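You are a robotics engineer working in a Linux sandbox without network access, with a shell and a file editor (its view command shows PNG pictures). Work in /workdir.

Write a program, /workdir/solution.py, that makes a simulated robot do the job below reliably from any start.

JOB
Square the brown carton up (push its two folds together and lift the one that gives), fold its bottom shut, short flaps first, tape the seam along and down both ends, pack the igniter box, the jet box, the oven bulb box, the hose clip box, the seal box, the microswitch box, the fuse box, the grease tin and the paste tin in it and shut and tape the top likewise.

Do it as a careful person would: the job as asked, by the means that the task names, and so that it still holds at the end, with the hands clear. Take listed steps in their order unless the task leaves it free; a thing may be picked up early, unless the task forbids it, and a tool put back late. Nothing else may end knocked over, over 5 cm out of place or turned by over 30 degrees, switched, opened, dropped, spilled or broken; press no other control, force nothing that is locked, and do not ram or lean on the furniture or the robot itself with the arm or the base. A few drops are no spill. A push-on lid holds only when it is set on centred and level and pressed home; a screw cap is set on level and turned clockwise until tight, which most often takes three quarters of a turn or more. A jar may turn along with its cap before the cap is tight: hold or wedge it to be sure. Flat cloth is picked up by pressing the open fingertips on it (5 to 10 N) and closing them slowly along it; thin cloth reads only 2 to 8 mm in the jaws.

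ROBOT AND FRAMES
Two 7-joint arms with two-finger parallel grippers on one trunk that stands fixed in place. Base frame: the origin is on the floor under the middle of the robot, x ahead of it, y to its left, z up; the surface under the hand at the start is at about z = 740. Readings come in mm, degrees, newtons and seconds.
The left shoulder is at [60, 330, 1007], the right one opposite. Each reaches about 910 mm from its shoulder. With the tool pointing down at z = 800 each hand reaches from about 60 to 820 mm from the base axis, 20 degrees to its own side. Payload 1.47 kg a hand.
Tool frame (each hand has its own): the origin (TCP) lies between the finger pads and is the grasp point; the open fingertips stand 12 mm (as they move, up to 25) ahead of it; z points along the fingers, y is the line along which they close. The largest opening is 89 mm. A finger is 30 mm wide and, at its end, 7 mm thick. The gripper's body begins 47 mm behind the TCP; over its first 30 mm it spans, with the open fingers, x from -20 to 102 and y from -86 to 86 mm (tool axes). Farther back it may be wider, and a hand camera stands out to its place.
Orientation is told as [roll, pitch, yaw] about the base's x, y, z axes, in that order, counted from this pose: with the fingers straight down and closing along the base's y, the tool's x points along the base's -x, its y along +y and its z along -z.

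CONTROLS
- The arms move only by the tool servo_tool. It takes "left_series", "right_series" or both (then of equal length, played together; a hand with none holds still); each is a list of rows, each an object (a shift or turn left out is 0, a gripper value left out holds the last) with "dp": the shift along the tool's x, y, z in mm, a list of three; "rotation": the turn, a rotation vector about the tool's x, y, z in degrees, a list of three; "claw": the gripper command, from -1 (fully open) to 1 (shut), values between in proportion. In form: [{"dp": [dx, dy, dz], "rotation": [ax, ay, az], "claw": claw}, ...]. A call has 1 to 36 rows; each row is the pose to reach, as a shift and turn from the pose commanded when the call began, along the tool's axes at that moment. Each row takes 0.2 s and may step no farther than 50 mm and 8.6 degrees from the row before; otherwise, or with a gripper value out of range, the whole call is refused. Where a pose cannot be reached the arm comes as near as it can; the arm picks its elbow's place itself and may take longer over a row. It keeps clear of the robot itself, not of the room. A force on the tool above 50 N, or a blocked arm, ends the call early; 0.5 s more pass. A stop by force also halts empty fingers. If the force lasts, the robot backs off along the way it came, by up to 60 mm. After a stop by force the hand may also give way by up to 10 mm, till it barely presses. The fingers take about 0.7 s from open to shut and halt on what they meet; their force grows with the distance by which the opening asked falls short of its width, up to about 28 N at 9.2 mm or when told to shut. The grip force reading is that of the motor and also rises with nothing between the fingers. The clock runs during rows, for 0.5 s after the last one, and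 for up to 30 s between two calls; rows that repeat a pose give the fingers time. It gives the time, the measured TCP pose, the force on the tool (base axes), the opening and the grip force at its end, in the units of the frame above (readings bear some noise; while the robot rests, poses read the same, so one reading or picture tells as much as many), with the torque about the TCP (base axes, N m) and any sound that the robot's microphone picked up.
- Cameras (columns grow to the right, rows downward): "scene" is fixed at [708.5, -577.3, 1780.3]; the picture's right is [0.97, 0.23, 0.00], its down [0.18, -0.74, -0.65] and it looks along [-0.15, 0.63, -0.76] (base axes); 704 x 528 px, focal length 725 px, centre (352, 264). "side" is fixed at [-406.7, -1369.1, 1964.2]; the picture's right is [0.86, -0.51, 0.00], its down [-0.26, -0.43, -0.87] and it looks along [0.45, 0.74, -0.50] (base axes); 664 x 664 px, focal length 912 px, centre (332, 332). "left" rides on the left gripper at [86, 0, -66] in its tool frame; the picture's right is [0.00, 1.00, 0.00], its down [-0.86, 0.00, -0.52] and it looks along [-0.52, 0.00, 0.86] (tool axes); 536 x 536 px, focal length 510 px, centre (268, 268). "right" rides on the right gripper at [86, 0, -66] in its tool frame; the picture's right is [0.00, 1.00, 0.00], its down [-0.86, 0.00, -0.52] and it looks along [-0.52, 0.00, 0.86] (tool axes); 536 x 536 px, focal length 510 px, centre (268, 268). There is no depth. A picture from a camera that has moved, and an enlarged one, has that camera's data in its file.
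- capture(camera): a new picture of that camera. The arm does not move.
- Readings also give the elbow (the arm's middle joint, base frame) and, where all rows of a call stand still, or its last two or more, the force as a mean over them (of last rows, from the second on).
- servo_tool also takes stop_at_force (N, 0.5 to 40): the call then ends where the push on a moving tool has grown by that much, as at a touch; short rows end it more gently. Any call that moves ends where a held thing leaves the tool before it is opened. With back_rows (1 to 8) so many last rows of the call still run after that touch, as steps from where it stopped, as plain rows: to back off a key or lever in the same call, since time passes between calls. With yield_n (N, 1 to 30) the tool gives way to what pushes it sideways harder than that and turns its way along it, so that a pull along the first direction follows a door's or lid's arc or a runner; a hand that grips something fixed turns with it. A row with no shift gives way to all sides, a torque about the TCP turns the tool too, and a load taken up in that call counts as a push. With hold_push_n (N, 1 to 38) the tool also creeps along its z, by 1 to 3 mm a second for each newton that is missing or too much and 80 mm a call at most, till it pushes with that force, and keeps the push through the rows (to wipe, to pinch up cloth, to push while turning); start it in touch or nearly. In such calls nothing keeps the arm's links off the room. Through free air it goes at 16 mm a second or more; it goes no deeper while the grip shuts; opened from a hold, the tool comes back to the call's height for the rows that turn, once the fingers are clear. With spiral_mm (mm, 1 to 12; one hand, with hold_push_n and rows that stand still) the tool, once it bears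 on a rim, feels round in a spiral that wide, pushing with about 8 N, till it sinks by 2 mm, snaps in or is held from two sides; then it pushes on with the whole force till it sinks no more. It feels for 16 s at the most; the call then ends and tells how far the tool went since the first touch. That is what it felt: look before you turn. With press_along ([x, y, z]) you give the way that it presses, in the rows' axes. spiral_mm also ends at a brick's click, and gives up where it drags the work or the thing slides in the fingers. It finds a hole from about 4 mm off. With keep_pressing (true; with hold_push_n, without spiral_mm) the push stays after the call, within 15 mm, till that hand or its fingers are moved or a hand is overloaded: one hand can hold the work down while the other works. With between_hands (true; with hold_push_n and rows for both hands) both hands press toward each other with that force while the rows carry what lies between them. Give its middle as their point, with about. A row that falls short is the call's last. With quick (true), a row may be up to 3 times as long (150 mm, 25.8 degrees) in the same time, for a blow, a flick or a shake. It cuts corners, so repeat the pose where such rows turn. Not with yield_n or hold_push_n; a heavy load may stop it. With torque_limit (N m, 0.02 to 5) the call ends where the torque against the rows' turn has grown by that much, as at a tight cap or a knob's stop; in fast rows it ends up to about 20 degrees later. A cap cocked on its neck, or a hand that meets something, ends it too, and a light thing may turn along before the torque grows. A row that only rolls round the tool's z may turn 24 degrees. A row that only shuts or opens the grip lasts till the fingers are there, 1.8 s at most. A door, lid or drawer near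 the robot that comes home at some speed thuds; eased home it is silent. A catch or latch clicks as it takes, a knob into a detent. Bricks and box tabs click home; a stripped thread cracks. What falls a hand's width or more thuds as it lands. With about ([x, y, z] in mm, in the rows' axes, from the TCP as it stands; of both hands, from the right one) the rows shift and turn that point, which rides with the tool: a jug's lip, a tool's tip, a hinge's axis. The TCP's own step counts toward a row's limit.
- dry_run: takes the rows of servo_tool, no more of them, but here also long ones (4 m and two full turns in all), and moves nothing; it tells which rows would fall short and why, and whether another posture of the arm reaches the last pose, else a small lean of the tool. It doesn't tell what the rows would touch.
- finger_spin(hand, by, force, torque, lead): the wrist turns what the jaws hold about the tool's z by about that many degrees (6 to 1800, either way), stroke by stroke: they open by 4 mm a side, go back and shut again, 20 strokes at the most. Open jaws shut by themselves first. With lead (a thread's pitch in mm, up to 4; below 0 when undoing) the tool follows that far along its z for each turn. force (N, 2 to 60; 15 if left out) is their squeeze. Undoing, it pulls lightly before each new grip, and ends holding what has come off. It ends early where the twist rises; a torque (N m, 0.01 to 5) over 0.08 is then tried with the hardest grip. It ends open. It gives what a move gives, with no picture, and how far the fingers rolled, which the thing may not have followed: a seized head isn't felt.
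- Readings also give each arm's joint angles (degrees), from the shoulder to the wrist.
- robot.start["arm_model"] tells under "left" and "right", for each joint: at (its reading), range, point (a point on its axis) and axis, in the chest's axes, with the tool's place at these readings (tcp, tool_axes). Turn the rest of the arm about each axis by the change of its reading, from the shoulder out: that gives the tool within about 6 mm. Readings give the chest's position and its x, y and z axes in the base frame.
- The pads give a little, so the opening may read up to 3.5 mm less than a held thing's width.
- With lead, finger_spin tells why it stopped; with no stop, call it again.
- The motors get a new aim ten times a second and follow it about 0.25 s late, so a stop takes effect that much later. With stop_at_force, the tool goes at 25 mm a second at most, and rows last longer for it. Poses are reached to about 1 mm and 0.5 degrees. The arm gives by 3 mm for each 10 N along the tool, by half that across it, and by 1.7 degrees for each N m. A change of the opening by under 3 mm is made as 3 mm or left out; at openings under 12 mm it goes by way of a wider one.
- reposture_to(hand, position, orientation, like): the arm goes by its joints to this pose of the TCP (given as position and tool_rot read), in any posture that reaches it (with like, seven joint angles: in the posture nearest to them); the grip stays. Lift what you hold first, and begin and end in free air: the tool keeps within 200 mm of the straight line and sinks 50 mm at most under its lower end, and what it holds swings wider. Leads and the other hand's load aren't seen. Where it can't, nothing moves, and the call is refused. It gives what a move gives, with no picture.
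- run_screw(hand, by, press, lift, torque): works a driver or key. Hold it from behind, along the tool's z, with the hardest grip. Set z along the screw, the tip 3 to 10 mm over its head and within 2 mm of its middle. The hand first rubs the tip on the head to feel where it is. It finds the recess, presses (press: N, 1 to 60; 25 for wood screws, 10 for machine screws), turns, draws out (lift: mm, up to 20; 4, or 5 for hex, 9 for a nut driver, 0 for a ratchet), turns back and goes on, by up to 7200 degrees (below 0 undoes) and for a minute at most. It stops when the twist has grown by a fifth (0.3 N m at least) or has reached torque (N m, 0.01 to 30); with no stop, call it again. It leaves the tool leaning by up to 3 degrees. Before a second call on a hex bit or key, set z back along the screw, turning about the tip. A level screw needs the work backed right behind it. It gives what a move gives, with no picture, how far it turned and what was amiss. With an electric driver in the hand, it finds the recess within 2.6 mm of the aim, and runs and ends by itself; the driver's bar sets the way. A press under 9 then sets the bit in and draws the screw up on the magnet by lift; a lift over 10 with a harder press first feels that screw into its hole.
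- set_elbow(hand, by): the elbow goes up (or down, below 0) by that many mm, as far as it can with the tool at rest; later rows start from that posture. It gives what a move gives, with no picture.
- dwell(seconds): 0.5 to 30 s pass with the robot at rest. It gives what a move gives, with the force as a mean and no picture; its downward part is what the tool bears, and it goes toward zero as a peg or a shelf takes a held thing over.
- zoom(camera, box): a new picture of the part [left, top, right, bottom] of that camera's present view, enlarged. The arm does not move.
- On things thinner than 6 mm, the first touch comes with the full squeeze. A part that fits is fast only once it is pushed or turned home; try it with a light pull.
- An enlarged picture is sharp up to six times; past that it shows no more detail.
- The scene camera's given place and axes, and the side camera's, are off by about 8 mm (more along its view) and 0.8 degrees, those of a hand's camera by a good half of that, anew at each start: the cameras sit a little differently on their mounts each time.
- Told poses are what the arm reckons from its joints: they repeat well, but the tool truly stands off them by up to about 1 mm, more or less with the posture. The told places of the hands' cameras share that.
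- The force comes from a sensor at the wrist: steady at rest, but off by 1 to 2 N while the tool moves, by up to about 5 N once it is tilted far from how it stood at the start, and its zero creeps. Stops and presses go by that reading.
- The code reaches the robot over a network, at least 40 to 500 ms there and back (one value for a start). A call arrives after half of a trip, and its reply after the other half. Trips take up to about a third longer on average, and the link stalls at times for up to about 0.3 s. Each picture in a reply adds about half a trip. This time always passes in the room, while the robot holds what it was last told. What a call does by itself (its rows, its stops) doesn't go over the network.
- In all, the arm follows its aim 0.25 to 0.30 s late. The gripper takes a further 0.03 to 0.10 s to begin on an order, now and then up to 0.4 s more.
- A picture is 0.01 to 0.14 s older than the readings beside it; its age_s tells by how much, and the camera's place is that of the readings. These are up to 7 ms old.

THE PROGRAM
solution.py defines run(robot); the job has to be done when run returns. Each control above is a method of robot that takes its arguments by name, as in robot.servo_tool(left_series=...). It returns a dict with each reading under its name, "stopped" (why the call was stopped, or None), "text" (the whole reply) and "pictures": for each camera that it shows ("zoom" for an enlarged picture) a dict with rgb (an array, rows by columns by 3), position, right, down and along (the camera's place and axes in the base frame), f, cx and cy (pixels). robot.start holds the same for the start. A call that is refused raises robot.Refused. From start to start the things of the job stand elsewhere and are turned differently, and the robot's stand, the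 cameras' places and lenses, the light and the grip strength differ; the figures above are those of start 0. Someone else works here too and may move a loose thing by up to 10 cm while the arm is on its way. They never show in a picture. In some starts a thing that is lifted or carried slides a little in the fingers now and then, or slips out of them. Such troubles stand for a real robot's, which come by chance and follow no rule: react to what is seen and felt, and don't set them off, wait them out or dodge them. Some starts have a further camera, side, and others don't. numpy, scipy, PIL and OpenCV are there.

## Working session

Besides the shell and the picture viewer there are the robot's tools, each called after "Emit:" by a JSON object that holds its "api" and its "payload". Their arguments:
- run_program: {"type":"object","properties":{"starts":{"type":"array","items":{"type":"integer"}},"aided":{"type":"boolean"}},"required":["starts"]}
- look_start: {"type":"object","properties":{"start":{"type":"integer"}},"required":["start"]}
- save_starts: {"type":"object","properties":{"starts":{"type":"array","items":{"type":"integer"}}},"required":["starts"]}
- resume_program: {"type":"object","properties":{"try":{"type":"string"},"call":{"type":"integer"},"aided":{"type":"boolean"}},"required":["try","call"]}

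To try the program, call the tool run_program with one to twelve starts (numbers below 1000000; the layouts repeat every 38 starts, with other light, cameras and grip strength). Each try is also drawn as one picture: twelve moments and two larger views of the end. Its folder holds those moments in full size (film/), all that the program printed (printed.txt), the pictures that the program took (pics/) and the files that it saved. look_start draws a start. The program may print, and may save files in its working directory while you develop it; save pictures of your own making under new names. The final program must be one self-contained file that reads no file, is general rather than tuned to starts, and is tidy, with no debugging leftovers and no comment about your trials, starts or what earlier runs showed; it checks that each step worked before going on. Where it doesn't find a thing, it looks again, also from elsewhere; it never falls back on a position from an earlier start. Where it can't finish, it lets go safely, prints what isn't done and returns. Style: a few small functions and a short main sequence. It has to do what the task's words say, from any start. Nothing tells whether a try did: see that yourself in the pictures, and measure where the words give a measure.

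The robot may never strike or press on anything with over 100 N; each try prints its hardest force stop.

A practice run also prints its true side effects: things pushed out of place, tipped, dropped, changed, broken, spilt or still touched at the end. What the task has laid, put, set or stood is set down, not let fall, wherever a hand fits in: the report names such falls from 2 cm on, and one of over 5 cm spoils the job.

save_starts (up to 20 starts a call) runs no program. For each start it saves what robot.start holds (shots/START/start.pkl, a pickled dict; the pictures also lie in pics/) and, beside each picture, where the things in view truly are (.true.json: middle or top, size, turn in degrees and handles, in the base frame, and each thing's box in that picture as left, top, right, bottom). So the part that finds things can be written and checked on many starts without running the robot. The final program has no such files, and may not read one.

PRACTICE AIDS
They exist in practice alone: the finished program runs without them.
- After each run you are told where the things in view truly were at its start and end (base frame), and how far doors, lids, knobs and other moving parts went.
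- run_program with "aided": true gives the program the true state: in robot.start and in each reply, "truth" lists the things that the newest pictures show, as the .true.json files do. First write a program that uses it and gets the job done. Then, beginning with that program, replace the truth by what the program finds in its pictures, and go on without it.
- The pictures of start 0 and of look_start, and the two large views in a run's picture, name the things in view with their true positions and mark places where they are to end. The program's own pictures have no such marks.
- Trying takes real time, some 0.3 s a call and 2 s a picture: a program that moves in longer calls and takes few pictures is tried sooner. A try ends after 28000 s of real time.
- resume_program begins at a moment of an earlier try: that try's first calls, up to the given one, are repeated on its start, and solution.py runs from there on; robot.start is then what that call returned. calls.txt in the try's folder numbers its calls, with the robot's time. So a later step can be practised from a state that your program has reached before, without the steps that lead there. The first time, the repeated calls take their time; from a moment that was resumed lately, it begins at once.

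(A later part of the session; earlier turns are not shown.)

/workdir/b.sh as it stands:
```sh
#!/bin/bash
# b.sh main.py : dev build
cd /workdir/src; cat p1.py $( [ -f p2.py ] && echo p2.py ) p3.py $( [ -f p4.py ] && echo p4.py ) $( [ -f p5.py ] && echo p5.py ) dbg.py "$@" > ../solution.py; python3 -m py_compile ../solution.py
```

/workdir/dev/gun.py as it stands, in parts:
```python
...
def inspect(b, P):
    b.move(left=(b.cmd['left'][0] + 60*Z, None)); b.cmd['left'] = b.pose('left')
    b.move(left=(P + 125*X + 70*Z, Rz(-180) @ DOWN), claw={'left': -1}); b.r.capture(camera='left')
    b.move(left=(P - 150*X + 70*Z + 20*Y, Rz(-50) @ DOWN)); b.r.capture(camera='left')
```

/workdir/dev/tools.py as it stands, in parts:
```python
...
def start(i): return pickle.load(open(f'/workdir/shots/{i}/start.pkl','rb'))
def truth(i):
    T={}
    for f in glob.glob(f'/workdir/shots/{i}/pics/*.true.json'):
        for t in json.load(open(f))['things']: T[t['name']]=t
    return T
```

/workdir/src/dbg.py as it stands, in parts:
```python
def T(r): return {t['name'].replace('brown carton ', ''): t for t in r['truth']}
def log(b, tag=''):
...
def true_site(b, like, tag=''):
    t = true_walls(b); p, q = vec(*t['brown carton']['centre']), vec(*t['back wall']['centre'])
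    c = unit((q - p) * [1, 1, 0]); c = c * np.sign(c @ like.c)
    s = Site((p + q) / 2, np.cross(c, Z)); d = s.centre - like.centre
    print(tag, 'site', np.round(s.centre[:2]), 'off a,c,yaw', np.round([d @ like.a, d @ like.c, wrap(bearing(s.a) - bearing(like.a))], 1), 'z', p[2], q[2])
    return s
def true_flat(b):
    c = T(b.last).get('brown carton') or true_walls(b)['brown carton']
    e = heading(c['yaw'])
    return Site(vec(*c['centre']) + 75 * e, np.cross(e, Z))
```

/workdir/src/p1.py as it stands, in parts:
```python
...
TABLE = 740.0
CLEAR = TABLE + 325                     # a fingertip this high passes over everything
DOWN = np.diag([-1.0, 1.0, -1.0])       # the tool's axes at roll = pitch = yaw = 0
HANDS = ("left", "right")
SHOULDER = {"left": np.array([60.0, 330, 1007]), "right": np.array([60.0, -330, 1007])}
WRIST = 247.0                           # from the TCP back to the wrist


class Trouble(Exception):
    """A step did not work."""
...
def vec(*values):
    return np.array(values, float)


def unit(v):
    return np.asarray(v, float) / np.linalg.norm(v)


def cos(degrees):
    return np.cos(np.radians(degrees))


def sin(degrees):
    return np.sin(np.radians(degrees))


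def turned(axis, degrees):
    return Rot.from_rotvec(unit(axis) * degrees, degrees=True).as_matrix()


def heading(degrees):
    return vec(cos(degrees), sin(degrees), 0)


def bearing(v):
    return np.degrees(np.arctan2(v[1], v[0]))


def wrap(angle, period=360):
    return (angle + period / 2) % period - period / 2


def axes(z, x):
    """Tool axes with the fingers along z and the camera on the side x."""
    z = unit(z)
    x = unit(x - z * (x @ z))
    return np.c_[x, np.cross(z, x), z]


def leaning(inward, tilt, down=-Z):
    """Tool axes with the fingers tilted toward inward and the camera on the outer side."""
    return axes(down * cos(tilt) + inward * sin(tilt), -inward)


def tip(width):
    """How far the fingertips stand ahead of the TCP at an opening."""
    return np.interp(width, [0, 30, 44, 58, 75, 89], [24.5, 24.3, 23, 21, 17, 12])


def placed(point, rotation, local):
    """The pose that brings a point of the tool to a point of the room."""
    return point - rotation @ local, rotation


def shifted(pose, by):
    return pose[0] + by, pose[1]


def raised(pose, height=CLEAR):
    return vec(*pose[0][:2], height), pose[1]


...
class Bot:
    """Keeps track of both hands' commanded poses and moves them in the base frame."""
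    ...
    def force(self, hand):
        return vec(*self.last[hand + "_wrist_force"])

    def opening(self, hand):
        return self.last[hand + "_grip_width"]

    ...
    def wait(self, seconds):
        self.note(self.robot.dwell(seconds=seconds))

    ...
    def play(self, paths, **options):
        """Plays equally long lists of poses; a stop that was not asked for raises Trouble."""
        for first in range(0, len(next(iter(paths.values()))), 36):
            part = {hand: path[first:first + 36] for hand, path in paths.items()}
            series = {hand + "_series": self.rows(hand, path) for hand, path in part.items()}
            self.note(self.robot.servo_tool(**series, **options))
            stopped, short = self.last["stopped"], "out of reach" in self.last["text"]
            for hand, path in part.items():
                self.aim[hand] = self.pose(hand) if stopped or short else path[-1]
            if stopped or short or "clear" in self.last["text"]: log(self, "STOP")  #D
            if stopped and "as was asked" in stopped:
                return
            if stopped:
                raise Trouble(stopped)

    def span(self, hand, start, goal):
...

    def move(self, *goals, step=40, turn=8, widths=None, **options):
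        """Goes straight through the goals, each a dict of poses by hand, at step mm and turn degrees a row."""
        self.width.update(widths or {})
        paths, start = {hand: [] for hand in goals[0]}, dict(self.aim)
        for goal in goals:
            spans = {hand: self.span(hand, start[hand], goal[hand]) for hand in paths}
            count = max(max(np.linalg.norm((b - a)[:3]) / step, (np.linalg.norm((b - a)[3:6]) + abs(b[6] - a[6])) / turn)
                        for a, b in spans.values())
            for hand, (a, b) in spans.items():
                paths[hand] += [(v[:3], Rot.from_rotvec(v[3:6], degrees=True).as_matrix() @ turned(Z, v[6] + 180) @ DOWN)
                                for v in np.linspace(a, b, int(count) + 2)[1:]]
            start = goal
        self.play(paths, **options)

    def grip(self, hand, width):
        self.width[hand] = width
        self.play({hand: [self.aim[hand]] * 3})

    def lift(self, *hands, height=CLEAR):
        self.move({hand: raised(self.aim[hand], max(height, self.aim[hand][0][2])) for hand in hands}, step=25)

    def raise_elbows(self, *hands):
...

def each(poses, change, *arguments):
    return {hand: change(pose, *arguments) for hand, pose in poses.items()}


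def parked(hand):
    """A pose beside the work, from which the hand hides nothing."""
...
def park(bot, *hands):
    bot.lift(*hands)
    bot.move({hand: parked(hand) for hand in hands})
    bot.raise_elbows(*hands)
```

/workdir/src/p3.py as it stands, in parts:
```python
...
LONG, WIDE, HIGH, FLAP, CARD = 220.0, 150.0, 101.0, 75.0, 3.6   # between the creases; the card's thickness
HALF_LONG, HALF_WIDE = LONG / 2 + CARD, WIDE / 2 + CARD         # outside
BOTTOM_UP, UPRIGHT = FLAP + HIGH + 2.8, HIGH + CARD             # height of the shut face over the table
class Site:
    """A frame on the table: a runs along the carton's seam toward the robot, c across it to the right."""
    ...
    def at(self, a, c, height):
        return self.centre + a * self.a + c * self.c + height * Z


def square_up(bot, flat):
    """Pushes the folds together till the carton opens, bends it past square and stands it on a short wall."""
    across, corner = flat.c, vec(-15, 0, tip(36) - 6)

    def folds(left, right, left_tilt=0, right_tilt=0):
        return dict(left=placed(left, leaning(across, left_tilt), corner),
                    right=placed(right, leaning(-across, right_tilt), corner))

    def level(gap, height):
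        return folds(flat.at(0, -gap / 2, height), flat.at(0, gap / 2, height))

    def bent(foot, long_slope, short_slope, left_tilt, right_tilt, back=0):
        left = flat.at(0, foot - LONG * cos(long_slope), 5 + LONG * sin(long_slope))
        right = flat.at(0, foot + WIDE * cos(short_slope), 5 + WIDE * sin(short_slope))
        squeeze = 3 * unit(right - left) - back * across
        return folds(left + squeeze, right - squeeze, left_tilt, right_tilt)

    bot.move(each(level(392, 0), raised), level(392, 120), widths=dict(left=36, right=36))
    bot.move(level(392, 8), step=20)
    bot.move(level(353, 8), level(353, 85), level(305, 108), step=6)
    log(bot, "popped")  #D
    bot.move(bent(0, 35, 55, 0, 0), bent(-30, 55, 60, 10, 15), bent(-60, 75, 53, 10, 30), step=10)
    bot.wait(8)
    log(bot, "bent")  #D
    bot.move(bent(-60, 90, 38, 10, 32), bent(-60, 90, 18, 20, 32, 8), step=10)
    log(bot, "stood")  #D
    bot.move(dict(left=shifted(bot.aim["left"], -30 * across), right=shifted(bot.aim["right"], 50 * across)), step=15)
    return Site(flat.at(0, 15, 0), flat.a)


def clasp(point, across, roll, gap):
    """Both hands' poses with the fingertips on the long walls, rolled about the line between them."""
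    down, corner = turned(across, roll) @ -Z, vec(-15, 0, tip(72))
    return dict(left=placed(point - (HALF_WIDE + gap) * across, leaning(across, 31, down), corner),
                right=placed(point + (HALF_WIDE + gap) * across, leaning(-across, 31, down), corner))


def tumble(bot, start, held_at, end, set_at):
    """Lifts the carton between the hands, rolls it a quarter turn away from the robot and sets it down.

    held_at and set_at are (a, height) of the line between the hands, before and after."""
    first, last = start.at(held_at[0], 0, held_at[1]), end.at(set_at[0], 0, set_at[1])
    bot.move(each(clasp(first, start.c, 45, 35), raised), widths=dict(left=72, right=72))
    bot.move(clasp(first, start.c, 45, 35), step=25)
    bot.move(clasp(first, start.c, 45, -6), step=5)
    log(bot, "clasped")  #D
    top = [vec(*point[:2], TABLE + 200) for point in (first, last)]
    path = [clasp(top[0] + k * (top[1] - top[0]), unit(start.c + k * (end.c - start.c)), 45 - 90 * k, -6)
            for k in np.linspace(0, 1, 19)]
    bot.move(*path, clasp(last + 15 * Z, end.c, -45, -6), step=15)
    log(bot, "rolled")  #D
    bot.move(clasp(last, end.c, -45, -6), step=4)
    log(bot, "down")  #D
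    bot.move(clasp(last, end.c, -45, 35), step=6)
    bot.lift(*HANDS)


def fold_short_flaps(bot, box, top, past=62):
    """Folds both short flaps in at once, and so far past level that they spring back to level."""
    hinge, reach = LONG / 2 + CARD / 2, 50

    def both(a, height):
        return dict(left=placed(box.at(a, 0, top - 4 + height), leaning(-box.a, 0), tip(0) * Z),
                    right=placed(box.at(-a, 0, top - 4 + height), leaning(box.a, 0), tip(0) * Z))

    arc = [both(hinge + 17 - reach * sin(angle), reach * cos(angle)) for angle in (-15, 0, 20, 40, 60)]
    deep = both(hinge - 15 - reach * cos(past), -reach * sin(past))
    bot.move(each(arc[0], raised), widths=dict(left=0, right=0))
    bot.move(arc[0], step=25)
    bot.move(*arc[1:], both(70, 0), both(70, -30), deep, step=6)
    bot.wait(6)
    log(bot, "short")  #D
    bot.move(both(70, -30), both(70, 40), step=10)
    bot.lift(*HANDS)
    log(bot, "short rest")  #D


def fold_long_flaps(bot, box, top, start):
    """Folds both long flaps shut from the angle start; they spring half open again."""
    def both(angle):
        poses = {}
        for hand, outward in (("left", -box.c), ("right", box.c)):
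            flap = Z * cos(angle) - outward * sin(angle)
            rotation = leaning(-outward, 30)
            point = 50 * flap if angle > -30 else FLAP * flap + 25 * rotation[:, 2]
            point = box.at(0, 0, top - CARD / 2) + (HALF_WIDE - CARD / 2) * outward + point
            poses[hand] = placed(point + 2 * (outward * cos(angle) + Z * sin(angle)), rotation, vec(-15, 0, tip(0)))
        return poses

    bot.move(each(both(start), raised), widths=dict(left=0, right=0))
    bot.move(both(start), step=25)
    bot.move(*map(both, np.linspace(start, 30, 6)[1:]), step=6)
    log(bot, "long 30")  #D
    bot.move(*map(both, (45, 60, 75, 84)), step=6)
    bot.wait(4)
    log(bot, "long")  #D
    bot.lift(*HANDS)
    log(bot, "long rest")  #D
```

Emit:
{"api": "run_program", "payload": {"starts": [8,11,10], "aided": true}}

```text
start 8: the program crashed; ended at 75 s after 30 calls; force stops 0; side effects: none; picture: runs/028_start8/film.png
truly, at the start (base frame, mm): brown carton middle [625.0, 150.0, 742.0], turned -89.0 degrees; igniter box middle [510.0, 376.0, 758.0], turned -47.0 degrees; brown carton inside top [580.0, 149.0, 818.0], turned -89.0 degrees; jet box middle [510.0, 297.0, 754.0], turned -86.0 degrees; oven bulb box middle [613.0, 376.0, 757.0], turned -161.0 degrees; hose clip box middle [698.0, 380.0, 756.0], turned 94.0 degrees; seal box middle [863.0, 378.0, 753.0], turned -11.0 degrees; microswitch box middle [691.0, 312.0, 755.0], turned 81.0 degrees; fuse box middle [825.0, 213.0, 752.0], turned -162.0 degrees; grease tin middle [778.0, 328.0, 756.0], turned -175.0 degrees; paste tin middle [824.0, 141.0, 756.0], turned -85.0 degrees; brown carton back bottom flap middle [539.0, -2.0, 751.0], turned to 0.0 degrees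 (shut 90.0, open 0.0); brown carton back wall middle [627.0, 0.0, 751.0], turned to 178.0 degrees (shut 90.0, open 0.0); brown carton back top flap middle [716.0, 2.0, 751.0], turned to 0.0 degrees (shut 90.0, open 0.0); red tape gun middle [684.0, -204.0, 769.0], turned 22.0 degrees; brown carton front bottom flap middle [536.0, 148.0, 742.0], turned to 0.0 degrees (shut 90.0, open 0.0)
truly, at the end (base frame, mm): brown carton middle [603.0, 112.0, 866.0], turned 171.0 degrees; igniter box middle [510.0, 376.0, 758.0], turned -47.0 degrees; brown carton inside top [591.0, 36.0, 911.0], turned 171.0 degrees; jet box middle [510.0, 297.0, 754.0], turned -86.0 degrees; oven bulb box middle [613.0, 376.0, 757.0], turned -161.0 degrees; hose clip box middle [698.0, 380.0, 756.0], turned 94.0 degrees; seal box middle [863.0, 378.0, 753.0], turned -11.0 degrees; microswitch box middle [691.0, 312.0, 755.0], turned 81.0 degrees; fuse box middle [825.0, 213.0, 752.0], turned -162.0 degrees; grease tin middle [778.0, 328.0, 756.0], turned -175.0 degrees; paste tin middle [824.0, 141.0, 756.0], turned -85.0 degrees; brown carton right bottom flap middle [471.0, 56.0, 951.0], turned to 0.1 degrees (shut 90.0, open 0.0); brown carton back bottom flap middle [561.0, -35.0, 955.0], turned to 0.4 degrees (shut 90.0, open 0.0); brown carton left bottom flap middle [692.0, 20.0, 951.0], turned to 0.1 degrees (shut 90.0, open 0.0); brown carton front bottom flap middle [603.0, 112.0, 955.0], turned to 1.2 degrees (shut 90.0, open 0.0); brown carton right wall middle [471.0, 56.0, 866.0], turned to 82.7 degrees (shut 90.0, open 0.0)
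truly, parts that move: brown carton back bottom flap turns from 90 (shut) to 0 (open) degrees: 0 at the start, 0 to 0.4 on the way, 0.4 at the end; brown carton back wall turns from 90 (shut) to 0 (open) degrees: 178 at the start, 46.3 to 178 on the way, 97.3 at the end; brown carton back top flap turns from 90 (shut) to 0 (open) degrees: 0 at the start, 0 to 0 on the way, 0 at the end; brown carton front bottom flap turns from 90 (shut) to 0 (open) degrees: 0 at the start, 0 to 1.3 on the way, 1.2 at the end; brown carton left bottom flap turns from 90 (shut) to 0 (open) degrees: 0 at the start, 0 to 0.1 on the way, 0.1 at the end; brown carton left wall turns from 90 (shut) to 0 (open) degrees: 2 at the start, 2 to 133.7 on the way, 89.8 at the end; brown carton left top flap turns from 90 (shut) to 0 (open) degrees: 0 at the start, 0 to 0.1 on the way, 0.1 at the end; brown carton front top flap turns from 90 (shut) to 0 (open) degrees: -0 at the start, -0 to -0 on the way, -0 at the end
: the arm is stretched; short by 4.0 mm and 1.0 degrees)
down F 2,7,-1 | -0,-9,1 back_wall=87 (609, 122, 932, 167, 90) left hand out of reach, approached as far as the arm can: row 2 (row 2: the arm is stretched; short by 4.0 mm and 1.0 degrees)
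STOP F 1,2,-0 | 1,-4,1  (606, 120, 927, 166, 91) left hand out of reach, approached as far as the arm can: row 2 (row 2: the arm is stretched; short by 7.0 mm and 1.0 degrees)
STOP F 1,3,-1 | 0,-5,1  (598, 120, 929, 169, 86) left hand out of reach, approached as far as the arm can: row 1 (row 1: the arm is stretched; short by 12.0 mm and 0.0 degrees)
STOP F 1,2,-0 | 0,-4,0 back_wall=93 (597, 119, 936, 172, 81) left hand out of reach, approached as far as the arm can: row 1 (row 1: the arm is stretched; short by 19.0 mm and 0.0 degrees)
bottom up site [582.  38.] off a,c,yaw [ 9.1  4.  -1.3] z 866.0 866.0
STOP F 0,0,-0 | 0,-0,0 right_wall=83 (603, 112, 866, 171, 90) right hand out of reach, approached as far as the arm can: row 23 (row 23: the arm is stretched; short by 18.0 mm and 0.0 degrees)
STOP F 0,-0,0 | 0,0,0 right_wall=83 (603, 112, 866, 171, 90) right hand out of reach, approached as far as the arm can: row 1 (row 1: the arm is stretched; short by 17.0 mm and 0.0 degrees)
STOP F 0,-0,-0 | 0,0,-0 right_wall=83 (603, 112, 866, 171, 90) right hand out of reach, approached as far as the arm can: row 2 (row 2: the arm is stretched; short by 6.0 mm and 0.0 degrees)
Traceback (most recent call last):
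  File "solution.py", line 355, in run
    fold_short_flaps(bot, box, BOTTOM_UP)
    ~~~~~~~~~~~~~~~~^^^^^^^^^^^^^^^^^^^^^
  File "solution.py", line 285, in fold_short_flaps
    bot.move(*arc[1:], both(70, 0), both(70, -30), deep, step=6)
    ~~~~~~~~^^^^^^^^^^^^^^^^^^^^^^^^^^^^^^^^^^^^^^^^^^^^^^^^^^^^
  File "solution.py", line 166, in move
    self.play(paths, **options)
    ~~~~~~~~~^^^^^^^^^^^^^^^^^^
  File "solution.py", line 134, in play
    self.note(self.robot.servo_tool(**series, **options))
              ~~~~~~~~~~~~~~~~~~~~~^^^^^^^^^^^^^^^^^^^^^
Refused: row 1 steps farther than a row can; nothing moved

start 11: the program ran to its end; ended at 122 s after 49 calls; force stops 0; side effects: none; picture: runs/028_start11/film.png
truly, at the start (base frame, mm): brown carton middle [461.0, 90.0, 742.0], turned -95.0 degrees; igniter box middle [442.0, 340.0, 758.0], turned 77.0 degrees; brown carton inside top [416.0, 94.0, 818.0], turned -95.0 degrees; jet box middle [401.0, 262.0, 754.0], turned 42.0 degrees; oven bulb box middle [488.0, 402.0, 757.0], turned 82.0 degrees; hose clip box middle [531.0, 297.0, 756.0], turned -2.0 degrees; seal box middle [632.0, 344.0, 753.0], turned 1.0 degrees; microswitch box middle [723.0, 194.0, 755.0], turned 13.0 degrees; fuse box middle [826.0, 277.0, 752.0], turned -16.0 degrees; grease tin middle [690.0, 276.0, 756.0], turned 166.0 degrees; paste tin middle [670.0, 90.0, 756.0], turned 14.0 degrees; brown carton back wall middle [447.0, -60.0, 751.0], turned to 178.0 degrees (shut 90.0, open 0.0); brown carton back top flap middle [535.0, -68.0, 751.0], turned to 0.0 degrees (shut 90.0, open 0.0); brown carton left wall middle [464.0, 125.0, 748.0], turned to 2.0 degrees (shut 90.0, open 0.0); brown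 carton back bottom flap middle [358.0, -51.0, 751.0], turned to 0.0 degrees (shut 90.0, open 0.0); brown carton right wall middle [443.0, -95.0, 744.0], turned to 2.0 degrees (shut 90.0, open 0.0)
truly, at the end (base frame, mm): brown carton middle [505.0, 114.0, 866.0], turned 165.0 degrees; igniter box middle [442.0, 340.0, 758.0], turned 77.0 degrees; oven bulb box middle [488.0, 402.0, 757.0], turned 82.0 degrees; seal box middle [632.0, 344.0, 753.0], turned 1.0 degrees; microswitch box middle [723.0, 194.0, 755.0], turned 13.0 degrees; fuse box middle [826.0, 277.0, 752.0], turned -16.0 degrees; grease tin middle [690.0, 276.0, 756.0], turned 166.0 degrees; paste tin middle [670.0, 90.0, 756.0], turned 14.0 degrees; brown carton front bottom flap middle [498.0, 85.0, 941.0], turned to 51.3 degrees (shut 90.0, open 0.0); brown carton back bottom flap middle [473.0, -6.0, 941.0], turned to 51.2 degrees (shut 90.0, open 0.0); brown carton back wall middle [465.0, -35.0, 866.0], turned to 90.3 degrees (shut 90.0, open 0.0); brown carton left bottom flap middle [556.0, 21.0, 913.0], turned to 89.7 degrees (shut 90.0, open 0.0); red tape gun middle [557.0, -235.0, 769.0], turned 6.0 degrees; brown carton front top flap middle [505.0, 113.0, 778.0], turned to 1.3 degrees (shut 90.0, open 0.0); brown carton left wall middle [593.0, 11.0, 866.0], turned to 89.7 degrees (shut 90.0, open 0.0); brown carton back top flap middle [465.0, -35.0, 778.0], turned to -0.1 degrees (shut 90.0, open 0.0)
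truly, parts that move: brown carton back wall turns from 90 (shut) to 0 (open) degrees: 178 at the start, 46.2 to 178 on the way, 90.3 at the end; brown carton back top flap turns from 90 (shut) to 0 (open) degrees: 0 at the start, -1 to 0 on the way, -0.1 at the end; brown carton left wall turns from 90 (shut) to 0 (open) degrees: 2 at the start, 2 to 133.8 on the way, 89.7 at the end; brown carton back bottom flap turns from 90 (shut) to 0 (open) degrees: 0 at the start, 0 to 90.3 on the way, 51.2 at the end; brown carton right wall turns from 90 (shut) to 0 (open) degrees: 2 at the start, 2 to 133.8 on the way, 133.7 at the end; brown carton left bottom flap turns from 90 (shut) to 0 (open) degrees: 0 at the start, 0 to 150 on the way, 89.7 at the end; brown carton front bottom flap turns from 90 (shut) to 0 (open) degrees: 0 at the start, 0 to 90.3 on the way, 51.3 at the end; brown carton left top flap turns from 90 (shut) to 0 (open) degrees: 0 at the start, 0 to 0.1 on the way, 0.1 at the end
popped F 0,4,0 | -1,-3,0 left_wall=71 right_wall=71 back_wall=109 (460, 70, 792, -95, 27)
bent F -1,1,0 | 0,-1,-1 left_wall=134 right_wall=134 back_wall=46 (461, 94, 847, -94, 72)
stood F -0,0,0 | 0,0,-0 back_wall=81 left_wall=99 (459, 94, 853, 85, 99)
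free F -0,0,0 | 0,-0,-0  (461, 112, 853, -95, 90)
squared site [454.  36.] off a,c,yaw [  1.7 -35.1   0.1] z 853.0 854.0
clasped F -2,8,1 | -1,-8,2  ERR-r[0, -6, -1]/1 (461, 111, 854, 86, 90)
rolled F 3,10,1 | -3,-10,-0  ERR-l[2, 6, 0]/0 (505, 115, 881, 165, 90)
down F 2,11,2 | -3,-10,-1  (505, 114, 866, 165, 90)
bottom up site [484.  40.] off a,c,yaw [-0.2  0.5  0.3] z 866.0 866.0
short F 2,-0,3 | -1,0,2 left_b=150 (504, 114, 866, 165, 90)
short rest F 0,0,0 | 0,-0,-0 left_b=90 (504, 113, 866, 165, 90)
short site [484.  39.] off a,c,yaw [ 0.4  0.6 -0.5] z 866.0 866.0
long 30 F 2,7,2 | -2,-7,2 back_b=25 front_b=24 left_b=90 (505, 113, 866, 165, 90)
long F -1,6,13 | -4,-5,13 front_b=90 back_b=90 left_b=90 ERR-l[3, 2, 9]/1 ERR-r[1, -1, 9]/1 (506, 115, 866, 165, 90)
long rest F -1,0,1 | 0,-0,-1 back_b=51 front_b=51 left_b=90 (505, 114, 866, 165, 90)
long site [485.  40.] off a,c,yaw [-0.8 -0.7  0.1] z 866.0 866.0

start 10: the program crashed; ended at 78 s after 28 calls; force stops 0; side effects: none; picture: runs/028_start10/film.png
truly, at the start (base frame, mm): brown carton middle [475.0, 241.0, 742.0], turned -56.0 degrees; igniter box middle [373.0, 541.0, 758.0], turned 139.0 degrees; brown carton inside top [438.0, 216.0, 818.0], turned -56.0 degrees; jet box middle [661.0, 504.0, 754.0], turned 71.0 degrees; oven bulb box middle [477.0, 520.0, 757.0], turned -101.0 degrees; hose clip box middle [437.0, 449.0, 756.0], turned 121.0 degrees; seal box middle [740.0, 272.0, 753.0], turned -63.0 degrees; microswitch box middle [643.0, 428.0, 755.0], turned 9.0 degrees; fuse box middle [555.0, 469.0, 752.0], turned 72.0 degrees; grease tin middle [657.0, 334.0, 756.0], turned 117.0 degrees; paste tin middle [782.0, 442.0, 756.0], turned -151.0 degrees; brown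 carton back bottom flap middle [484.0, 67.0, 751.0], turned to 0.0 degrees (shut 90.0, open 0.0); brown carton left top flap middle [526.0, 317.0, 748.0], turned to 0.0 degrees (shut 90.0, open 0.0); brown carton left wall middle [456.0, 270.0, 748.0], turned to 2.0 degrees (shut 90.0, open 0.0); brown carton front bottom flap middle [401.0, 191.0, 742.0], turned to 0.0 degrees (shut 90.0, open 0.0); brown carton back wall middle [558.0, 116.0, 751.0], turned to 178.0 degrees (shut 90.0, open 0.0)
truly, at the end (base frame, mm): igniter box middle [373.0, 541.0, 758.0], turned 139.0 degrees; brown carton inside top [441.0, 209.0, 819.0], turned -57.0 degrees; jet box middle [661.0, 504.0, 754.0], turned 71.0 degrees; oven bulb box middle [477.0, 520.0, 757.0], turned -101.0 degrees; hose clip box middle [437.0, 449.0, 756.0], turned 121.0 degrees; seal box middle [740.0, 272.0, 753.0], turned -63.0 degrees; microswitch box middle [643.0, 428.0, 755.0], turned 9.0 degrees; fuse box middle [555.0, 469.0, 752.0], turned 72.0 degrees; grease tin middle [657.0, 334.0, 756.0], turned 117.0 degrees; paste tin middle [782.0, 442.0, 756.0], turned -151.0 degrees; brown carton left wall middle [459.0, 263.0, 748.0], turned to 2.0 degrees (shut 90.0, open 0.0); brown carton left bottom flap middle [388.0, 217.0, 748.0], turned to 0.1 degrees (shut 90.0, open 0.0); brown carton left top flap middle [530.0, 310.0, 748.0], turned to 0.1 degrees (shut 90.0, open 0.0); brown carton front bottom flap middle [405.0, 185.0, 742.0], turned to -0.0 degrees (shut 90.0, open 0.0); brown carton front top flap middle [553.0, 283.0, 742.0], turned to -0.0 degrees (shut 90.0, open 0.0); checked tea towel middle [655.0, -330.0, 761.0], its own corners [[511.0, -330.0, 741.0], [667.0, -394.0, 741.0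], [753.0, -266.0, 741.0], [618.0, -287.0, 744.0]], 22% lying open
truly, parts that move: brown carton back bottom flap turns from 90 (shut) to 0 (open) degrees: 0 at the start, 0 to 0 on the way, 0 at the end; brown carton left top flap turns from 90 (shut) to 0 (open) degrees: 0 at the start, 0 to 0.1 on the way, 0.1 at the end; brown carton left wall turns from 90 (shut) to 0 (open) degrees: 2 at the start, 2 to 2 on the way, 2 at the end; brown carton front bottom flap turns from 90 (shut) to 0 (open) degrees: 0 at the start, 0 to 0 on the way, -0 at the end; brown carton back wall turns from 90 (shut) to 0 (open) degrees: 178 at the start, 178 to 178 on the way, 178 at the end; brown carton left bottom flap turns from 90 (shut) to 0 (open) degrees: 0 at the start, 0 to 0.1 on the way, 0.1 at the end; brown carton front top flap turns from 90 (shut) to 0 (open) degrees: 0 at the start, 0 to 0 on the way, -0 at the end; brown carton right top flap turns from 90 (shut) to 0 (open) degrees: -0 at the start, -0 to 0.1 on the way, 0.1 at the end
41, 742, -56, 0) right hand out of reach, approached as far as the arm can: row 14 (row 14: the arm is stretched; short by 18.0 mm and 2.0 degrees)
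popped F 0,0,0 | -0,-0,-0 left_wall=2 back_wall=178 (479, 234, 742, -57, 0)
bent F 0,-0,-0 | 0,0,0 back_wall=178 (479, 234, 742, -57, 0)
stood F 0,-0,-0 | -0,-0,0 back_wall=178 (479, 234, 742, -57, 0)
STOP F 0,-0,-0 | -0,0,0 back_wall=178 left_wall=2 (479, 234, 742, -57, 0) right hand out of reach, approached as far as the arm can: row 11 (row 11: the arm is stretched; short by 20.0 mm and 0.0 degrees)
free F 0,-0,-0 | -0,0,0 back_wall=178 left_wall=2 (479, 234, 742, -57, 0) right hand out of reach, approached as far as the arm can: row 11 (row 11: the arm is stretched; short by 20.0 mm and 0.0 degrees)
squared site [520. 172.] off a,c,yaw [ 1.6 -7.2 -0.7] z 742.0 751.0
clasped F 1,-1,-0 | -0,0,0 back_wall=178 left_wall=2 (479, 234, 742, -57, 0)
STOP F -1,1,-0 | -0,0,0 back_wall=178 (479, 234, 742, -57, 0) left hand out of reach, approached as far as the arm can: row 24 (row 24: the arm is stretched; short by 4.0 mm and 2.0 degrees)
rolled F -1,1,-0 | -0,0,0 back_wall=178 (479, 234, 742, -57, 0) left hand out of reach, approached as far as the arm can: row 24 (row 24: the arm is stretched; short by 4.0 mm and 2.0 degrees)
down F -1,0,0 | -0,0,0 back_wall=178 (479, 234, 742, -57, 0)
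STOP F -1,1,-0 | 0,0,0 back_wall=178 (479, 234, 742, -57, 0) left hand out of reach, approached as far as the arm can: row 3 (row 3: the arm is stretched; short by 6.0 mm and 0.0 degrees)
STOP F -1,1,0 | 0,0,-0 back_wall=178 (479, 234, 742, -57, 0) left hand out of reach, approached as far as the arm can: row 2 (row 2: the arm is stretched; short by 25.0 mm and 0.0 degrees)
STOP F -1,1,-0 | -0,1,-0 back_wall=178 (479, 234, 742, -57, 0) left hand out of reach, approached as far as the arm can: row 1 (row 1: the arm is stretched; short by 12.0 mm and 0.0 degrees)
Traceback (most recent call last):
  File "solution.py", line 354, in run
    box = true_site(bot, site, 'bottom up')
  File "solution.py", line 335, in true_site
    t = true_walls(b); p, q = vec(*t['brown carton']['centre']), vec(*t['back wall']['centre'])
                                                                      ~^^^^^^^^^^^^^
KeyError: 'back wall'
```

```bash
cd /workdir/src; python3 - <<'E'
import re
s=open('p1.py').read()
s=s.replace('''CLEAR = TABLE + 325                     # a fingertip this high passes over everything''','''CLEAR = TABLE + 305                     # a hand this high passes over everything''')
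s=s.replace('''WRIST = 247.0                           # from the TCP back to the wrist
''','''WRIST, WRIST_OFFSET = 247.0, 76.0       # from the TCP back to the wrist, and from there aside to the forearm
REACH = 632.0                           # from the shoulder to the forearm's end, with the elbow still bent
''')
s=s.replace('''def raised(pose, height=CLEAR):
    return vec(*pose[0][:2], height), pose[1]
''','''def stretch(hand, pose):
    """How far the arm has to stretch for a pose."""
    arm = pose[0] - WRIST * pose[1][:, 2] - SHOULDER[hand]
    return np.hypot(arm @ pose[1][:, 2], np.linalg.norm(np.cross(arm, pose[1][:, 2])) - WRIST_OFFSET)


def eased(hand, pose):
    """The pose, tilted about the fingertips toward the shoulder as far as the arm's reach needs."""
    point = pose[0] + tip(0) * pose[1][:, 2]
    axis = np.cross(pose[1][:, 2], point - SHOULDER[hand])
    for tilt in range(60):
        tilted = placed(point, turned(axis, tilt) @ pose[1], tip(0) * Z)
        if stretch(hand, tilted) < REACH:
            break
    return tilted


def above(poses, height=CLEAR):
    return {hand: eased(hand, (vec(*p[:2], max(height, p[2])), r)) for hand, (p, r) in poses.items()}
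''')
s=s.replace('''            stopped, short = self.last["stopped"], "out of reach" in self.last["text"]
            for hand, path in part.items():
                self.aim[hand] = self.pose(hand) if stopped or short else path[-1]
            if stopped or short or "clear" in self.last["text"]: log(self, "STOP")  #D
            if stopped and "as was asked" in stopped:
                return
            if stopped:
                raise Trouble(stopped)
''','''            stopped = self.last["stopped"]
            if (stopped and "as was asked" not in stopped) or "of reach" in self.last["text"]: log(self, "STOP")  #D
            for hand, path in part.items():
                miss = np.linalg.norm(self.pose(hand)[0] - path[-1][0]) * (hand + " hand out of reach" in self.last["text"])
                self.aim[hand] = self.pose(hand) if stopped or miss > 3 else path[-1]
                stopped = stopped or (miss > 9 and f"the {hand} hand could not reach its goal")
            if stopped and "as was asked" in stopped:
                return
            if stopped:
                raise Trouble(stopped)
''')
s=s.replace("step=40, turn=8, widths","step=40, turn=7, widths")
s=s.replace('''        self.move({hand: raised(self.aim[hand], max(height, self.aim[hand][0][2])) for hand in hands}, step=25)
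''','''        self.move(above({hand: self.aim[hand] for hand in hands}, height), step=25)

    def press(self, hand, toward, newtons, unloaded, give):
        """Moves the hand along toward till it pushes that hard; returns how far it went. give is in mm a newton."""
        total = 0.0
        for _ in range(6):
            missing = newtons + (self.force(hand) - unloaded) @ toward
            if abs(missing) < 0.1 * newtons:
                return total
            total += give * missing
            self.move({hand: shifted(self.aim[hand], give * missing * toward)}, step=3)
            if hand == "right": log(self, f"  press {total:.1f}")  #D
        if abs(newtons + (self.force(hand) - unloaded) @ toward) > 0.4 * newtons:
            raise Trouble(f"the {hand} hand did not meet the carton")
        return total
''')
s=s.replace('''def each(poses, change, *arguments):
    return {hand: change(pose, *arguments) for hand, pose in poses.items()}


''','')
open('p1.py','w').write(s)

s=open('p3.py').read()
s=s.replace("bot.move(each(level(392, 0), raised), level(392, 120), widths","bot.move(above(level(392, 120), TABLE + 200), level(392, 120), widths")
s=s.replace("    return Site(flat.at(0, 15, 0), flat.a)","    return Site(flat.at(0, -20, 0), flat.a)")
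s=s.replace('''    bot.move(each(clasp(first, start.c, 45, 35), raised), widths=dict(left=72, right=72))
    bot.move(clasp(first, start.c, 45, 35), step=25)
    bot.move(clasp(first, start.c, 45, -6), step=5)
    log(bot, "clasped")  #D
    top = [vec(*point[:2], TABLE + 200) for point in (first, last)]
    path = [clasp(top[0] + k * (top[1] - top[0]), unit(start.c + k * (end.c - start.c)), 45 - 90 * k, -6)
            for k in np.linspace(0, 1, 19)]
    bot.move(*path, clasp(last + 15 * Z, end.c, -45, -6), step=15)
    log(bot, "rolled")  #D
    bot.move(clasp(last, end.c, -45, -6), step=4)
    log(bot, "down")  #D
    bot.move(clasp(last, end.c, -45, 35), step=6)
''','''    top = [vec(*point[:2], TABLE + 195) for point in (first, last)]
    roll = next((roll for roll in range(45, 75, 2) if all(
        stretch(hand, pose) < REACH for hand, pose in clasp(top[1], end.c, roll - 90, 35).items())), 75)
    bot.move(above(clasp(first, start.c, roll, 35)), widths=dict(left=72, right=72))
    bot.move(clasp(first, start.c, roll, 35), step=25)
    bot.move(clasp(first, start.c, roll, -6), step=5)
    log(bot, f"clasped {roll}")  #D
    path = [clasp(top[0] + k * (top[1] - top[0]), unit(start.c + k * (end.c - start.c)), roll - 90 * k, -6)
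            for k in np.linspace(0, 1, 19)]
    bot.move(*path, clasp(last + 15 * Z, end.c, roll - 90, -6), step=15)
    log(bot, "rolled")  #D
    bot.move(clasp(last, end.c, roll - 90, -6), step=4)
    log(bot, "down")  #D
    bot.move(clasp(last, end.c, roll - 90, 35), step=6)
''')
s=s.replace('''        return dict(left=placed(box.at(a, 0, top - 4 + height), leaning(-box.a, 0), tip(0) * Z),
                    right=placed(box.at(-a, 0, top - 4 + height), leaning(box.a, 0), tip(0) * Z))
''','''        return {hand: eased(hand, placed(box.at(end * a, 0, top - 4 + height), leaning(-end * box.a, 0), tip(0) * Z))
                for hand, end in (("left", 1), ("right", -1))}
''')
s=s.replace("each(arc[0], raised)","above(arc[0], TABLE + top + 125)").replace("each(both(start), raised)","above(both(start), TABLE + top + 125)")
s=s.replace('''    bot.move(both(70, -30), both(70, 40), step=10)
    bot.lift(*HANDS)
''','''    bot.move(both(70, -30), both(70, 40), both(70, 100), step=10)
''')
s=s.replace("(45, 60, 75, 84)","(45, 60, 75, 82)")
s+='''
def spread_long_flaps(bot, box):
    """Bends both long flaps outward, so that a hand fits into the carton."""
    def both(out, height):
        return {hand: eased(hand, placed(box.at(0, side * (WIDE / 2 + out), UPRIGHT + height),
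                                         leaning(-side * box.c, 15), tip(0) * Z))
                for hand, side in (("left", -1), ("right", 1))}

    bot.move(above(both(-30, 110)), widths=dict(left=0, right=0))
    bot.move(both(-30, 110), both(-30, 52), step=15)
    bot.move(both(-5, 50), both(15, 40), both(32, 22), both(42, 0), both(42, -14), step=6)
    bot.wait(5)
    log(bot, "spread")  #D
    bot.move(both(42, 0), both(30, 30), both(10, 100), step=10)
    log(bot, "spread rest")  #D

'''
open('p3.py','w').write(s)
E
cat > p4.py <<'E'

# ---------------------------------------------------------------- taping

# Points of the tape gun as it lies: x from the handle to the roller, z up, origin in its middle.
GUN_HEIGHT = TABLE + 29
ROLLER, ROLLER_RADIUS = vec(141.5, -50.5, 0), 12.0
BLADE, HANDLE = vec(130, -24, 0), vec(-54, -18.5, 3)
GUN_GRIP = axes(X * sin(28) - Z * cos(28), X)   # leaning over the handle keeps the gun from pivoting


def take_gun(bot, gun):
    """Grips the gun by its handle and lifts it; returns the pose in which it lay."""
    pose = gun[0] + gun[1] @ HANDLE, gun[1] @ GUN_GRIP
    bot.move(dict(right=shifted(pose, 130 * Z)), widths=dict(right=60))
    bot.move(dict(right=shifted(pose, 35 * Z)), step=20)
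    bot.move(dict(right=pose), step=6)
    bot.grip("right", 0)
    bot.move(dict(right=shifted(pose, 60 * Z)), step=8)
    log(bot, f"gun {bot.opening('right')} {bot.last['right_grasp_force']}")  #D
    return pose


def put_gun_back(bot, pose):
    bot.move(dict(right=shifted(pose, 230 * Z)), step=25, turn=5)
    bot.move(dict(right=shifted(pose, 25 * Z)), step=20)
    bot.move(dict(right=pose), step=4)
    bot.grip("right", 60)
    bot.move(dict(right=shifted(pose, 130 * Z)), step=15)


def holding(box, top, a, height, tilt):
    """The left hand's pose with a finger on each long flap, astride the seam."""
    return dict(left=placed(box.at(a, 0, top + height), leaning(-box.a, tilt) @ turned(Z, 180), vec(0, 0, tip(70))))


def hold_shut(bot, box, top, a, tilt):
    unloaded = bot.force("left")
    bot.move(holding(box, top, a, 0, tilt), step=8)
    bot.press("left", -Z, 18, unloaded, 0.4)
    log(bot, "held")  #D


def let_go_of_flaps(bot, box):
    bot.move(dict(left=shifted(bot.aim["left"], 45 * Z)), step=6, widths=dict(left=76))
    bot.move(dict(left=shifted(bot.aim["left"], 25 * Z - 190 * box.c)))


def tape_seam(bot, box, top, home):
    """Rolls tape up the far end, along the seam and down the near end, and cuts it there."""
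    def roller(a, height, pitch, c=0):
        forward = -Z * cos(pitch) - box.a * sin(pitch)
        gun = np.c_[forward, np.cross(box.c, forward), box.c]
        return dict(right=(box.at(a, c, top + height) + gun @ (HANDLE - ROLLER), gun @ GUN_GRIP))

    wall, face = HALF_LONG + ROLLER_RADIUS, ROLLER_RADIUS
    bot.move(above(holding(box, top, 80, 75, 20)), holding(box, top, 80, 75, 20), widths=dict(left=70))
    hold_shut(bot, box, top, 80, 20)
    bot.move(dict(right=shifted(home, 200 * Z)), step=25)
    bot.move(roller(-wall - 15, -10, 0, 150), roller(-wall - 15, -10, 0), roller(-wall - 15, -55, 0), step=25, turn=5)
    bot.wait(0.5)
    unloaded = bot.force("right")
    log(bot, "free")  #D
    bot.move(roller(-wall + 4, -55, 0), step=4)
    wall -= 4 + bot.press("right", box.a, 5.4, unloaded, 1.5)
    bot.move(roller(-wall, -8, 0), step=5)
    log(bot, "far top")  #D
    bot.move(roller(-wall, 0, 0), roller(-wall + 2, 6, 0), roller(-108, 9, 2), roller(-96, 9, 5), step=3)
    log(bot, "on top")  #D
    face = 9 - bot.press("right", -Z, 8, unloaded, 0.35)
    bot.move(roller(-72, face, 5), step=6)
    let_go_of_flaps(bot, box)
    log(bot, "left off")  #D
    bot.move(roller(-40, face - 1, 18), roller(30, face - 4, 40), step=6, turn=4)
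    log(bot, "middle")  #D
    bot.move(roller(95, face - 6, 50), step=6, turn=4)
    log(bot, "near")  #D
    bot.move({"left": shifted(holding(box, top, -40, 45, 0)["left"], -190 * box.c)}, holding(box, top, -40, 45, 0),
             widths=dict(left=70))
    hold_shut(bot, box, top, -40, 0)
    wall = HALF_LONG + ROLLER_RADIUS - 8
    bot.move(roller(108, face - 6, 52), roller(wall - 2, 0, 52), roller(wall, -8, 52), roller(wall, -16, 52), step=3)
    log(bot, "round")  #D
    wall -= bot.press("right", -box.a, 6.5, unloaded, 1.0)
    bot.move(roller(wall, -72, 52), step=5)
    log(bot, "deep")  #D
    for pitch in (46, 42, 38, 34, 30):
        bot.move(roller(wall + max(0, (BLADE - ROLLER) @ vec(sin(pitch), cos(pitch), 0) - ROLLER_RADIUS), -72, pitch), turn=2)
        log(bot, f"cut {pitch}")  #D
    bot.move(roller(HALF_LONG + 55, -72, 34), step=6)
    log(bot, "off")  #D
    let_go_of_flaps(bot, box)
    park(bot, "left")
    bot.move(roller(HALF_LONG + 55, 40, 34), roller(60, 40, 15, 170), step=25, turn=5)

E
cat > p5.py <<'E'

# ---------------------------------------------------------------- packing

# name: width, length and height; its place in the carton as a, c and the height on which it stands.
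# The ends stay low, as the short flaps swing deep into the carton when they are folded.
ITEMS = {
    "igniter box": ((40, 55, 36), (22, -46, 6)),
    "jet box": ((36, 50, 28), (-39, 48, 7)),
    "oven bulb box": ((34, 56, 34), (26, 48, 6)),
    "hose clip box": ((42, 52, 32), (31, 2, 7)),
    "seal box": ((38, 48, 26), (-43, -46, 7)),
    "microswitch box": ((36, 54, 30), (-34, 2, 7)),
    "fuse box": ((36, 46, 24), (12, -47, 43)),
    "grease tin": ((44, 44, 32), (0, -1, 39)),
    "paste tin": ((44, 44, 32), (13, 47, 41)),
}
GRIP_DEPTH = 14.0


def grasp_pose(name, centre, camera, tilt=0, across=False):
    """The left hand's pose round an item, closing on its length (or across it), with the camera on that side."""
    width, length, height = ITEMS[name][0]
    rotation = axes(-Z * cos(tilt) + camera * sin(tilt), camera)
    return placed(vec(*centre[:2], TABLE + height - GRIP_DEPTH), rotation, tip(width if across else length) * Z)


def pick(bot, pose, size):
    bot.move(dict(left=shifted(pose, 30 * Z)), step=20, widths=dict(left=size + 13))
    bot.move(dict(left=pose), step=5)
    bot.grip("left", size - 4)
    log(bot, f"picked {bot.opening('left')} {bot.last['left_grasp_force']}")  #D


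def put_in(bot, box, name):
    (_, length, height), (a, c, floor) = ITEMS[name]
    camera = -box.c if c > 20 else box.c
    roll, pitch = 0.28 * a, 9 * (abs(c) < 20 and floor < 20)
    rotation = turned(box.c, -roll) @ axes(-Z * cos(pitch) + camera * sin(pitch), camera)
    bottom = vec(0, 0, tip(length) + height - GRIP_DEPTH)
    pose = placed(box.at(a, c, floor + 2 + length / 2 * sin(abs(roll)) + pitch / 3), rotation, bottom)
    bot.move(above(dict(left=bot.aim["left"]), TABLE + 250), above(dict(left=pose), TABLE + 250), step=25)
    bot.move(dict(left=shifted(pose, 45 * Z)), step=12)
    log(bot, "  in")  #D
    bot.move(dict(left=pose), step=5, stop_at_force=4)
    log(bot, f"  down {bot.pose('left')[0][2] - pose[0][2]:.0f}")  #D
    bot.grip("left", length + 5)
    bot.move(above(dict(left=pose), TABLE + 250), step=12)

E
cat > m2.py <<'E'
def true_thing(b, name, cam):
    return T(b.robot.capture(camera=cam)).get(name) or T(b.robot.capture(camera='scene'))[name]

def seal(bot, box, top, start, flat):
    fold_short_flaps(bot, box, top)
    park(bot, *HANDS)
    box = true_site(bot, box, 'short')
    fold_long_flaps(bot, box, top, start)
    park(bot, *HANDS)
    box = true_site(bot, box, 'long')
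    bot.move(dict(right=eased('right', (vec(flat.centre[0] - 40, flat.centre[1] - 270, 1080), axes(-Z, X)))), widths=dict(right=89))
    g = true_thing(bot, 'red tape gun', 'right')
    home = take_gun(bot, (vec(*g['centre'][:2], GUN_HEIGHT), turned(Z, g['yaw'])))
    tape_seam(bot, box, top, home)
    put_gun_back(bot, home)
    park(bot, *HANDS)
    return true_site(bot, box, 'taped')

def run(robot):
    bot = Bot(robot)
    park(bot, *HANDS)
    flat = true_flat(bot)
    near = min(flat.at(a, c, 0)[0] for a in (-126, 126) for c in (-185, 185))
    site = Site(vec(max(near + 80, min(540, flat.centre[0] + 30)), 40), heading(165))
    box = square_up(bot, flat)
    bot.lift(*HANDS)
    box = true_site(bot, box, 'squared')
    tumble(bot, box, (0, HALF_LONG), site, (0, FLAP + 1 + HIGH / 2))
    park(bot, *HANDS)
    box = true_site(bot, site, 'bottom up')
    box = seal(bot, box, BOTTOM_UP, -15, flat)
    tumble(bot, box, (0, BOTTOM_UP - 66), site, (-20, HALF_LONG))
    box = true_site(bot, Site(site.at(-34, 0, 0), site.a), 'on end')
    tumble(bot, box, (14, HALF_LONG), site, (0, 66))
    park(bot, *HANDS)
    box = true_site(bot, site, 'upright')
    spread_long_flaps(bot, box)
    park(bot, *HANDS)
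    box = true_site(bot, box, 'spread')
    for name in ITEMS:
        t = true_thing(bot, name, 'left'); centre = vec(*t['centre']); out = bearing(centre - SHOULDER['left'])
        camera = heading(out + (wrap(t['yaw'] - out, 180) if 'box' in name else 0))
        pose = grasp_pose(name, centre, camera)
        if stretch('left', shifted(pose, 40 * Z)) > REACH: say('too far', name); continue
        bot.move(above(dict(left=pose), TABLE + 250))
        pick(bot, pose, ITEMS[name][0][1])
        put_in(bot, box, name)
        park(bot, 'left')
    bot.move(dict(left=(box.at(-20, 0, 290), axes(-Z, box.c))), widths=dict(left=89))
    for k, t in T(robot.capture(camera='left')).items():
        if k in ITEMS: d = vec(*t['centre']) - box.centre; say(k, np.round([d @ box.a, d @ box.c, d[2]]), ITEMS[k][1], t['tilt'])
    park(bot, 'left')
    box = true_site(bot, box, 'packed')
    box = seal(bot, box, UPRIGHT, -80, flat)
E
python3 - <<'E'
s=open('/workdir/src/dbg.py').read()
s=s.replace("print(","say(")
s='''
def say(*a):
    with open('log.txt', 'a') as f: print(*a, file=f)
'''+s
s=s.replace('''    say(f"{tag} F''','''    say(f"#{COUNT(b)} {tag} F''')+'''def COUNT(b): return round(b.last['time_s'])
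'''
open('/workdir/src/dbg.py','w').write(s)
E
cat > ../dev/fake.py <<'E'
"""Kinematic dry run of solution.py on all layouts: reports the worst stretch / twist per step."""
import sys, inspect, collections; sys.path.insert(0,'/workdir/dev')
from tools import *
S={}; exec(open('/workdir/solution.py').read(),S)
class Fake:
    class Refused(Exception): pass
    def __init__(s,i):
        s.i=i; s.start=dict(start(i)); s.state=dict(s.start); s.state.pop('pictures'); s.state['truth']=[]; s.worst={}
        s.pose={h:(np.array(s.state[h+'_position']),Rot.from_euler('xyz',s.state[h+'_tool_rot'],degrees=True).as_matrix()@S['DOWN']) for h in ('left','right')}
    def dwell(s,**k): return dict(s.state)
    set_elbow=dwell
    def servo_tool(s,**k):
        who=[f.function for f in inspect.stack(0)[1:7] if f.function not in ('play','move','grip','lift','press','<module>')][0]
        for h in ('left','right'):
            rows=k.get(h+'_series')
            if not rows: continue
            p0,R0=pp,pR=s.pose[h]
            for r in rows:
                p,R=p0+R0@r['dp'],R0@Rot.from_rotvec(r['rotation'],degrees=True).as_matrix()
                assert np.linalg.norm(p-pp)<=50 and np.degrees(Rot.from_matrix(R@pR.T).magnitude())<=8.6,(who,s.i)
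                pp,pR=p,R; v,o=S['swing_twist'](h,(p,R)); w=p-247*R[:,2]
                x=s.worst.setdefault((who,h),[0,0,1e9,-1e9]); x[0]=max(x[0],S['stretch'](h,(p,R))); x[1]=max(x[1],abs(v[6]-o)); x[2]=min(x[2],np.linalg.norm((w-S['SHOULDER'][h])[:2])); x[3]=max(x[3],w[1])
            s.pose[h]=p,R; s.state[h+'_position']=p; s.state[h+'_tool_rot']=Rot.from_matrix(R@S['DOWN']).as_euler('xyz',degrees=True)
            s.state[h+'_joint angles']=[0]*6+[(v[6]-o)*(1 if h=='left' else -1)]
        return dict(s.state)
    def capture(s,**k): return dict(truth=[])
S['log']=S['say']=lambda *a:None; S['Bot'].press=lambda *a:0.0; S['true_site']=lambda b,like,tag='':like
W=collections.defaultdict(list)
for i in range(38):
    t=truth(i); c=t.get('brown carton')
    if not c: continue
    e=S['heading'](c['yaw']); flat=S['Site'](np.array(c['centre'])+75*e,np.cross(e,[0,0,1]))
    t.setdefault('red tape gun',dict(centre=flat.centre+[10,-270,0],yaw=5))
    S['true_flat']=lambda b:flat; S['true_thing']=lambda b,n,c:t[n]
    f=Fake(i); S['run'](f)
    for k,x in f.worst.items(): W[k].append((i,x))
for k,l in W.items():
    g=lambda j,f:(lambda m:f'{m[1][j]:.0f}@{m[0]}')(f(l,key=lambda m:m[1][j]))
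    print(k[0],k[1][0],'stretch',g(0,max),'twist',g(1,max),'near',g(2,min),'y',g(3,max))
E
cd ..; ./b.sh m2.py; python3 dev/fake.py
```

```text
park l stretch 631@32 twist 179@24 near 209@35 y 517@27
park r stretch 632@6 twist 150@8 near 240@11 y 78@36
square_up l stretch 560@20 twist 138@32 near 338@10 y 384@14
square_up r stretch 631@12 twist 140@35 near 346@11 y 98@10
run l stretch 632@16 twist 131@19 near 308@36 y 541@10
run r stretch 631@16 twist 124@35 near 373@11 y -64@10
tumble l stretch 631@32 twist 135@32 near 151@10 y 453@14
tumble r stretch 611@12 twist 134@35 near 248@11 y -32@14
fold_short_flaps l stretch 530@20 twist 164@31 near 338@11 y 293@23
fold_short_flaps r stretch 632@9 twist 51@11 near 349@11 y 22@9
fold_long_flaps l stretch 566@20 twist 89@11 near 350@11 y 317@36
fold_long_flaps r stretch 496@20 twist 133@11 near 342@11 y -130@20
seal r stretch 574@12 twist 30@10 near 348@11 y -91@10
take_gun r stretch 543@8 twist 37@23 near 240@11 y -98@10
tape_seam l stretch 599@31 twist 28@11 near 329@11 y 273@23
hold_shut l stretch 596@20 twist 28@11 near 358@11 y 84@23
tape_seam r stretch 598@20 twist 160@11 near 188@11 y -85@24
let_go_of_flaps l stretch 599@31 twist 28@11 near 315@11 y 268@23
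put_gun_back r stretch 445@8 twist 98@27 near 218@11 y -124@10
spread_long_flaps l stretch 571@20 twist 96@11 near 350@11 y 290@24
spread_long_flaps r stretch 545@20 twist 138@11 near 347@11 y -71@9
pick l stretch 631@9 twist 90@19 near 308@36 y 541@10
put_in l stretch 632@16 twist 115@11 near 308@36 y 541@10
```

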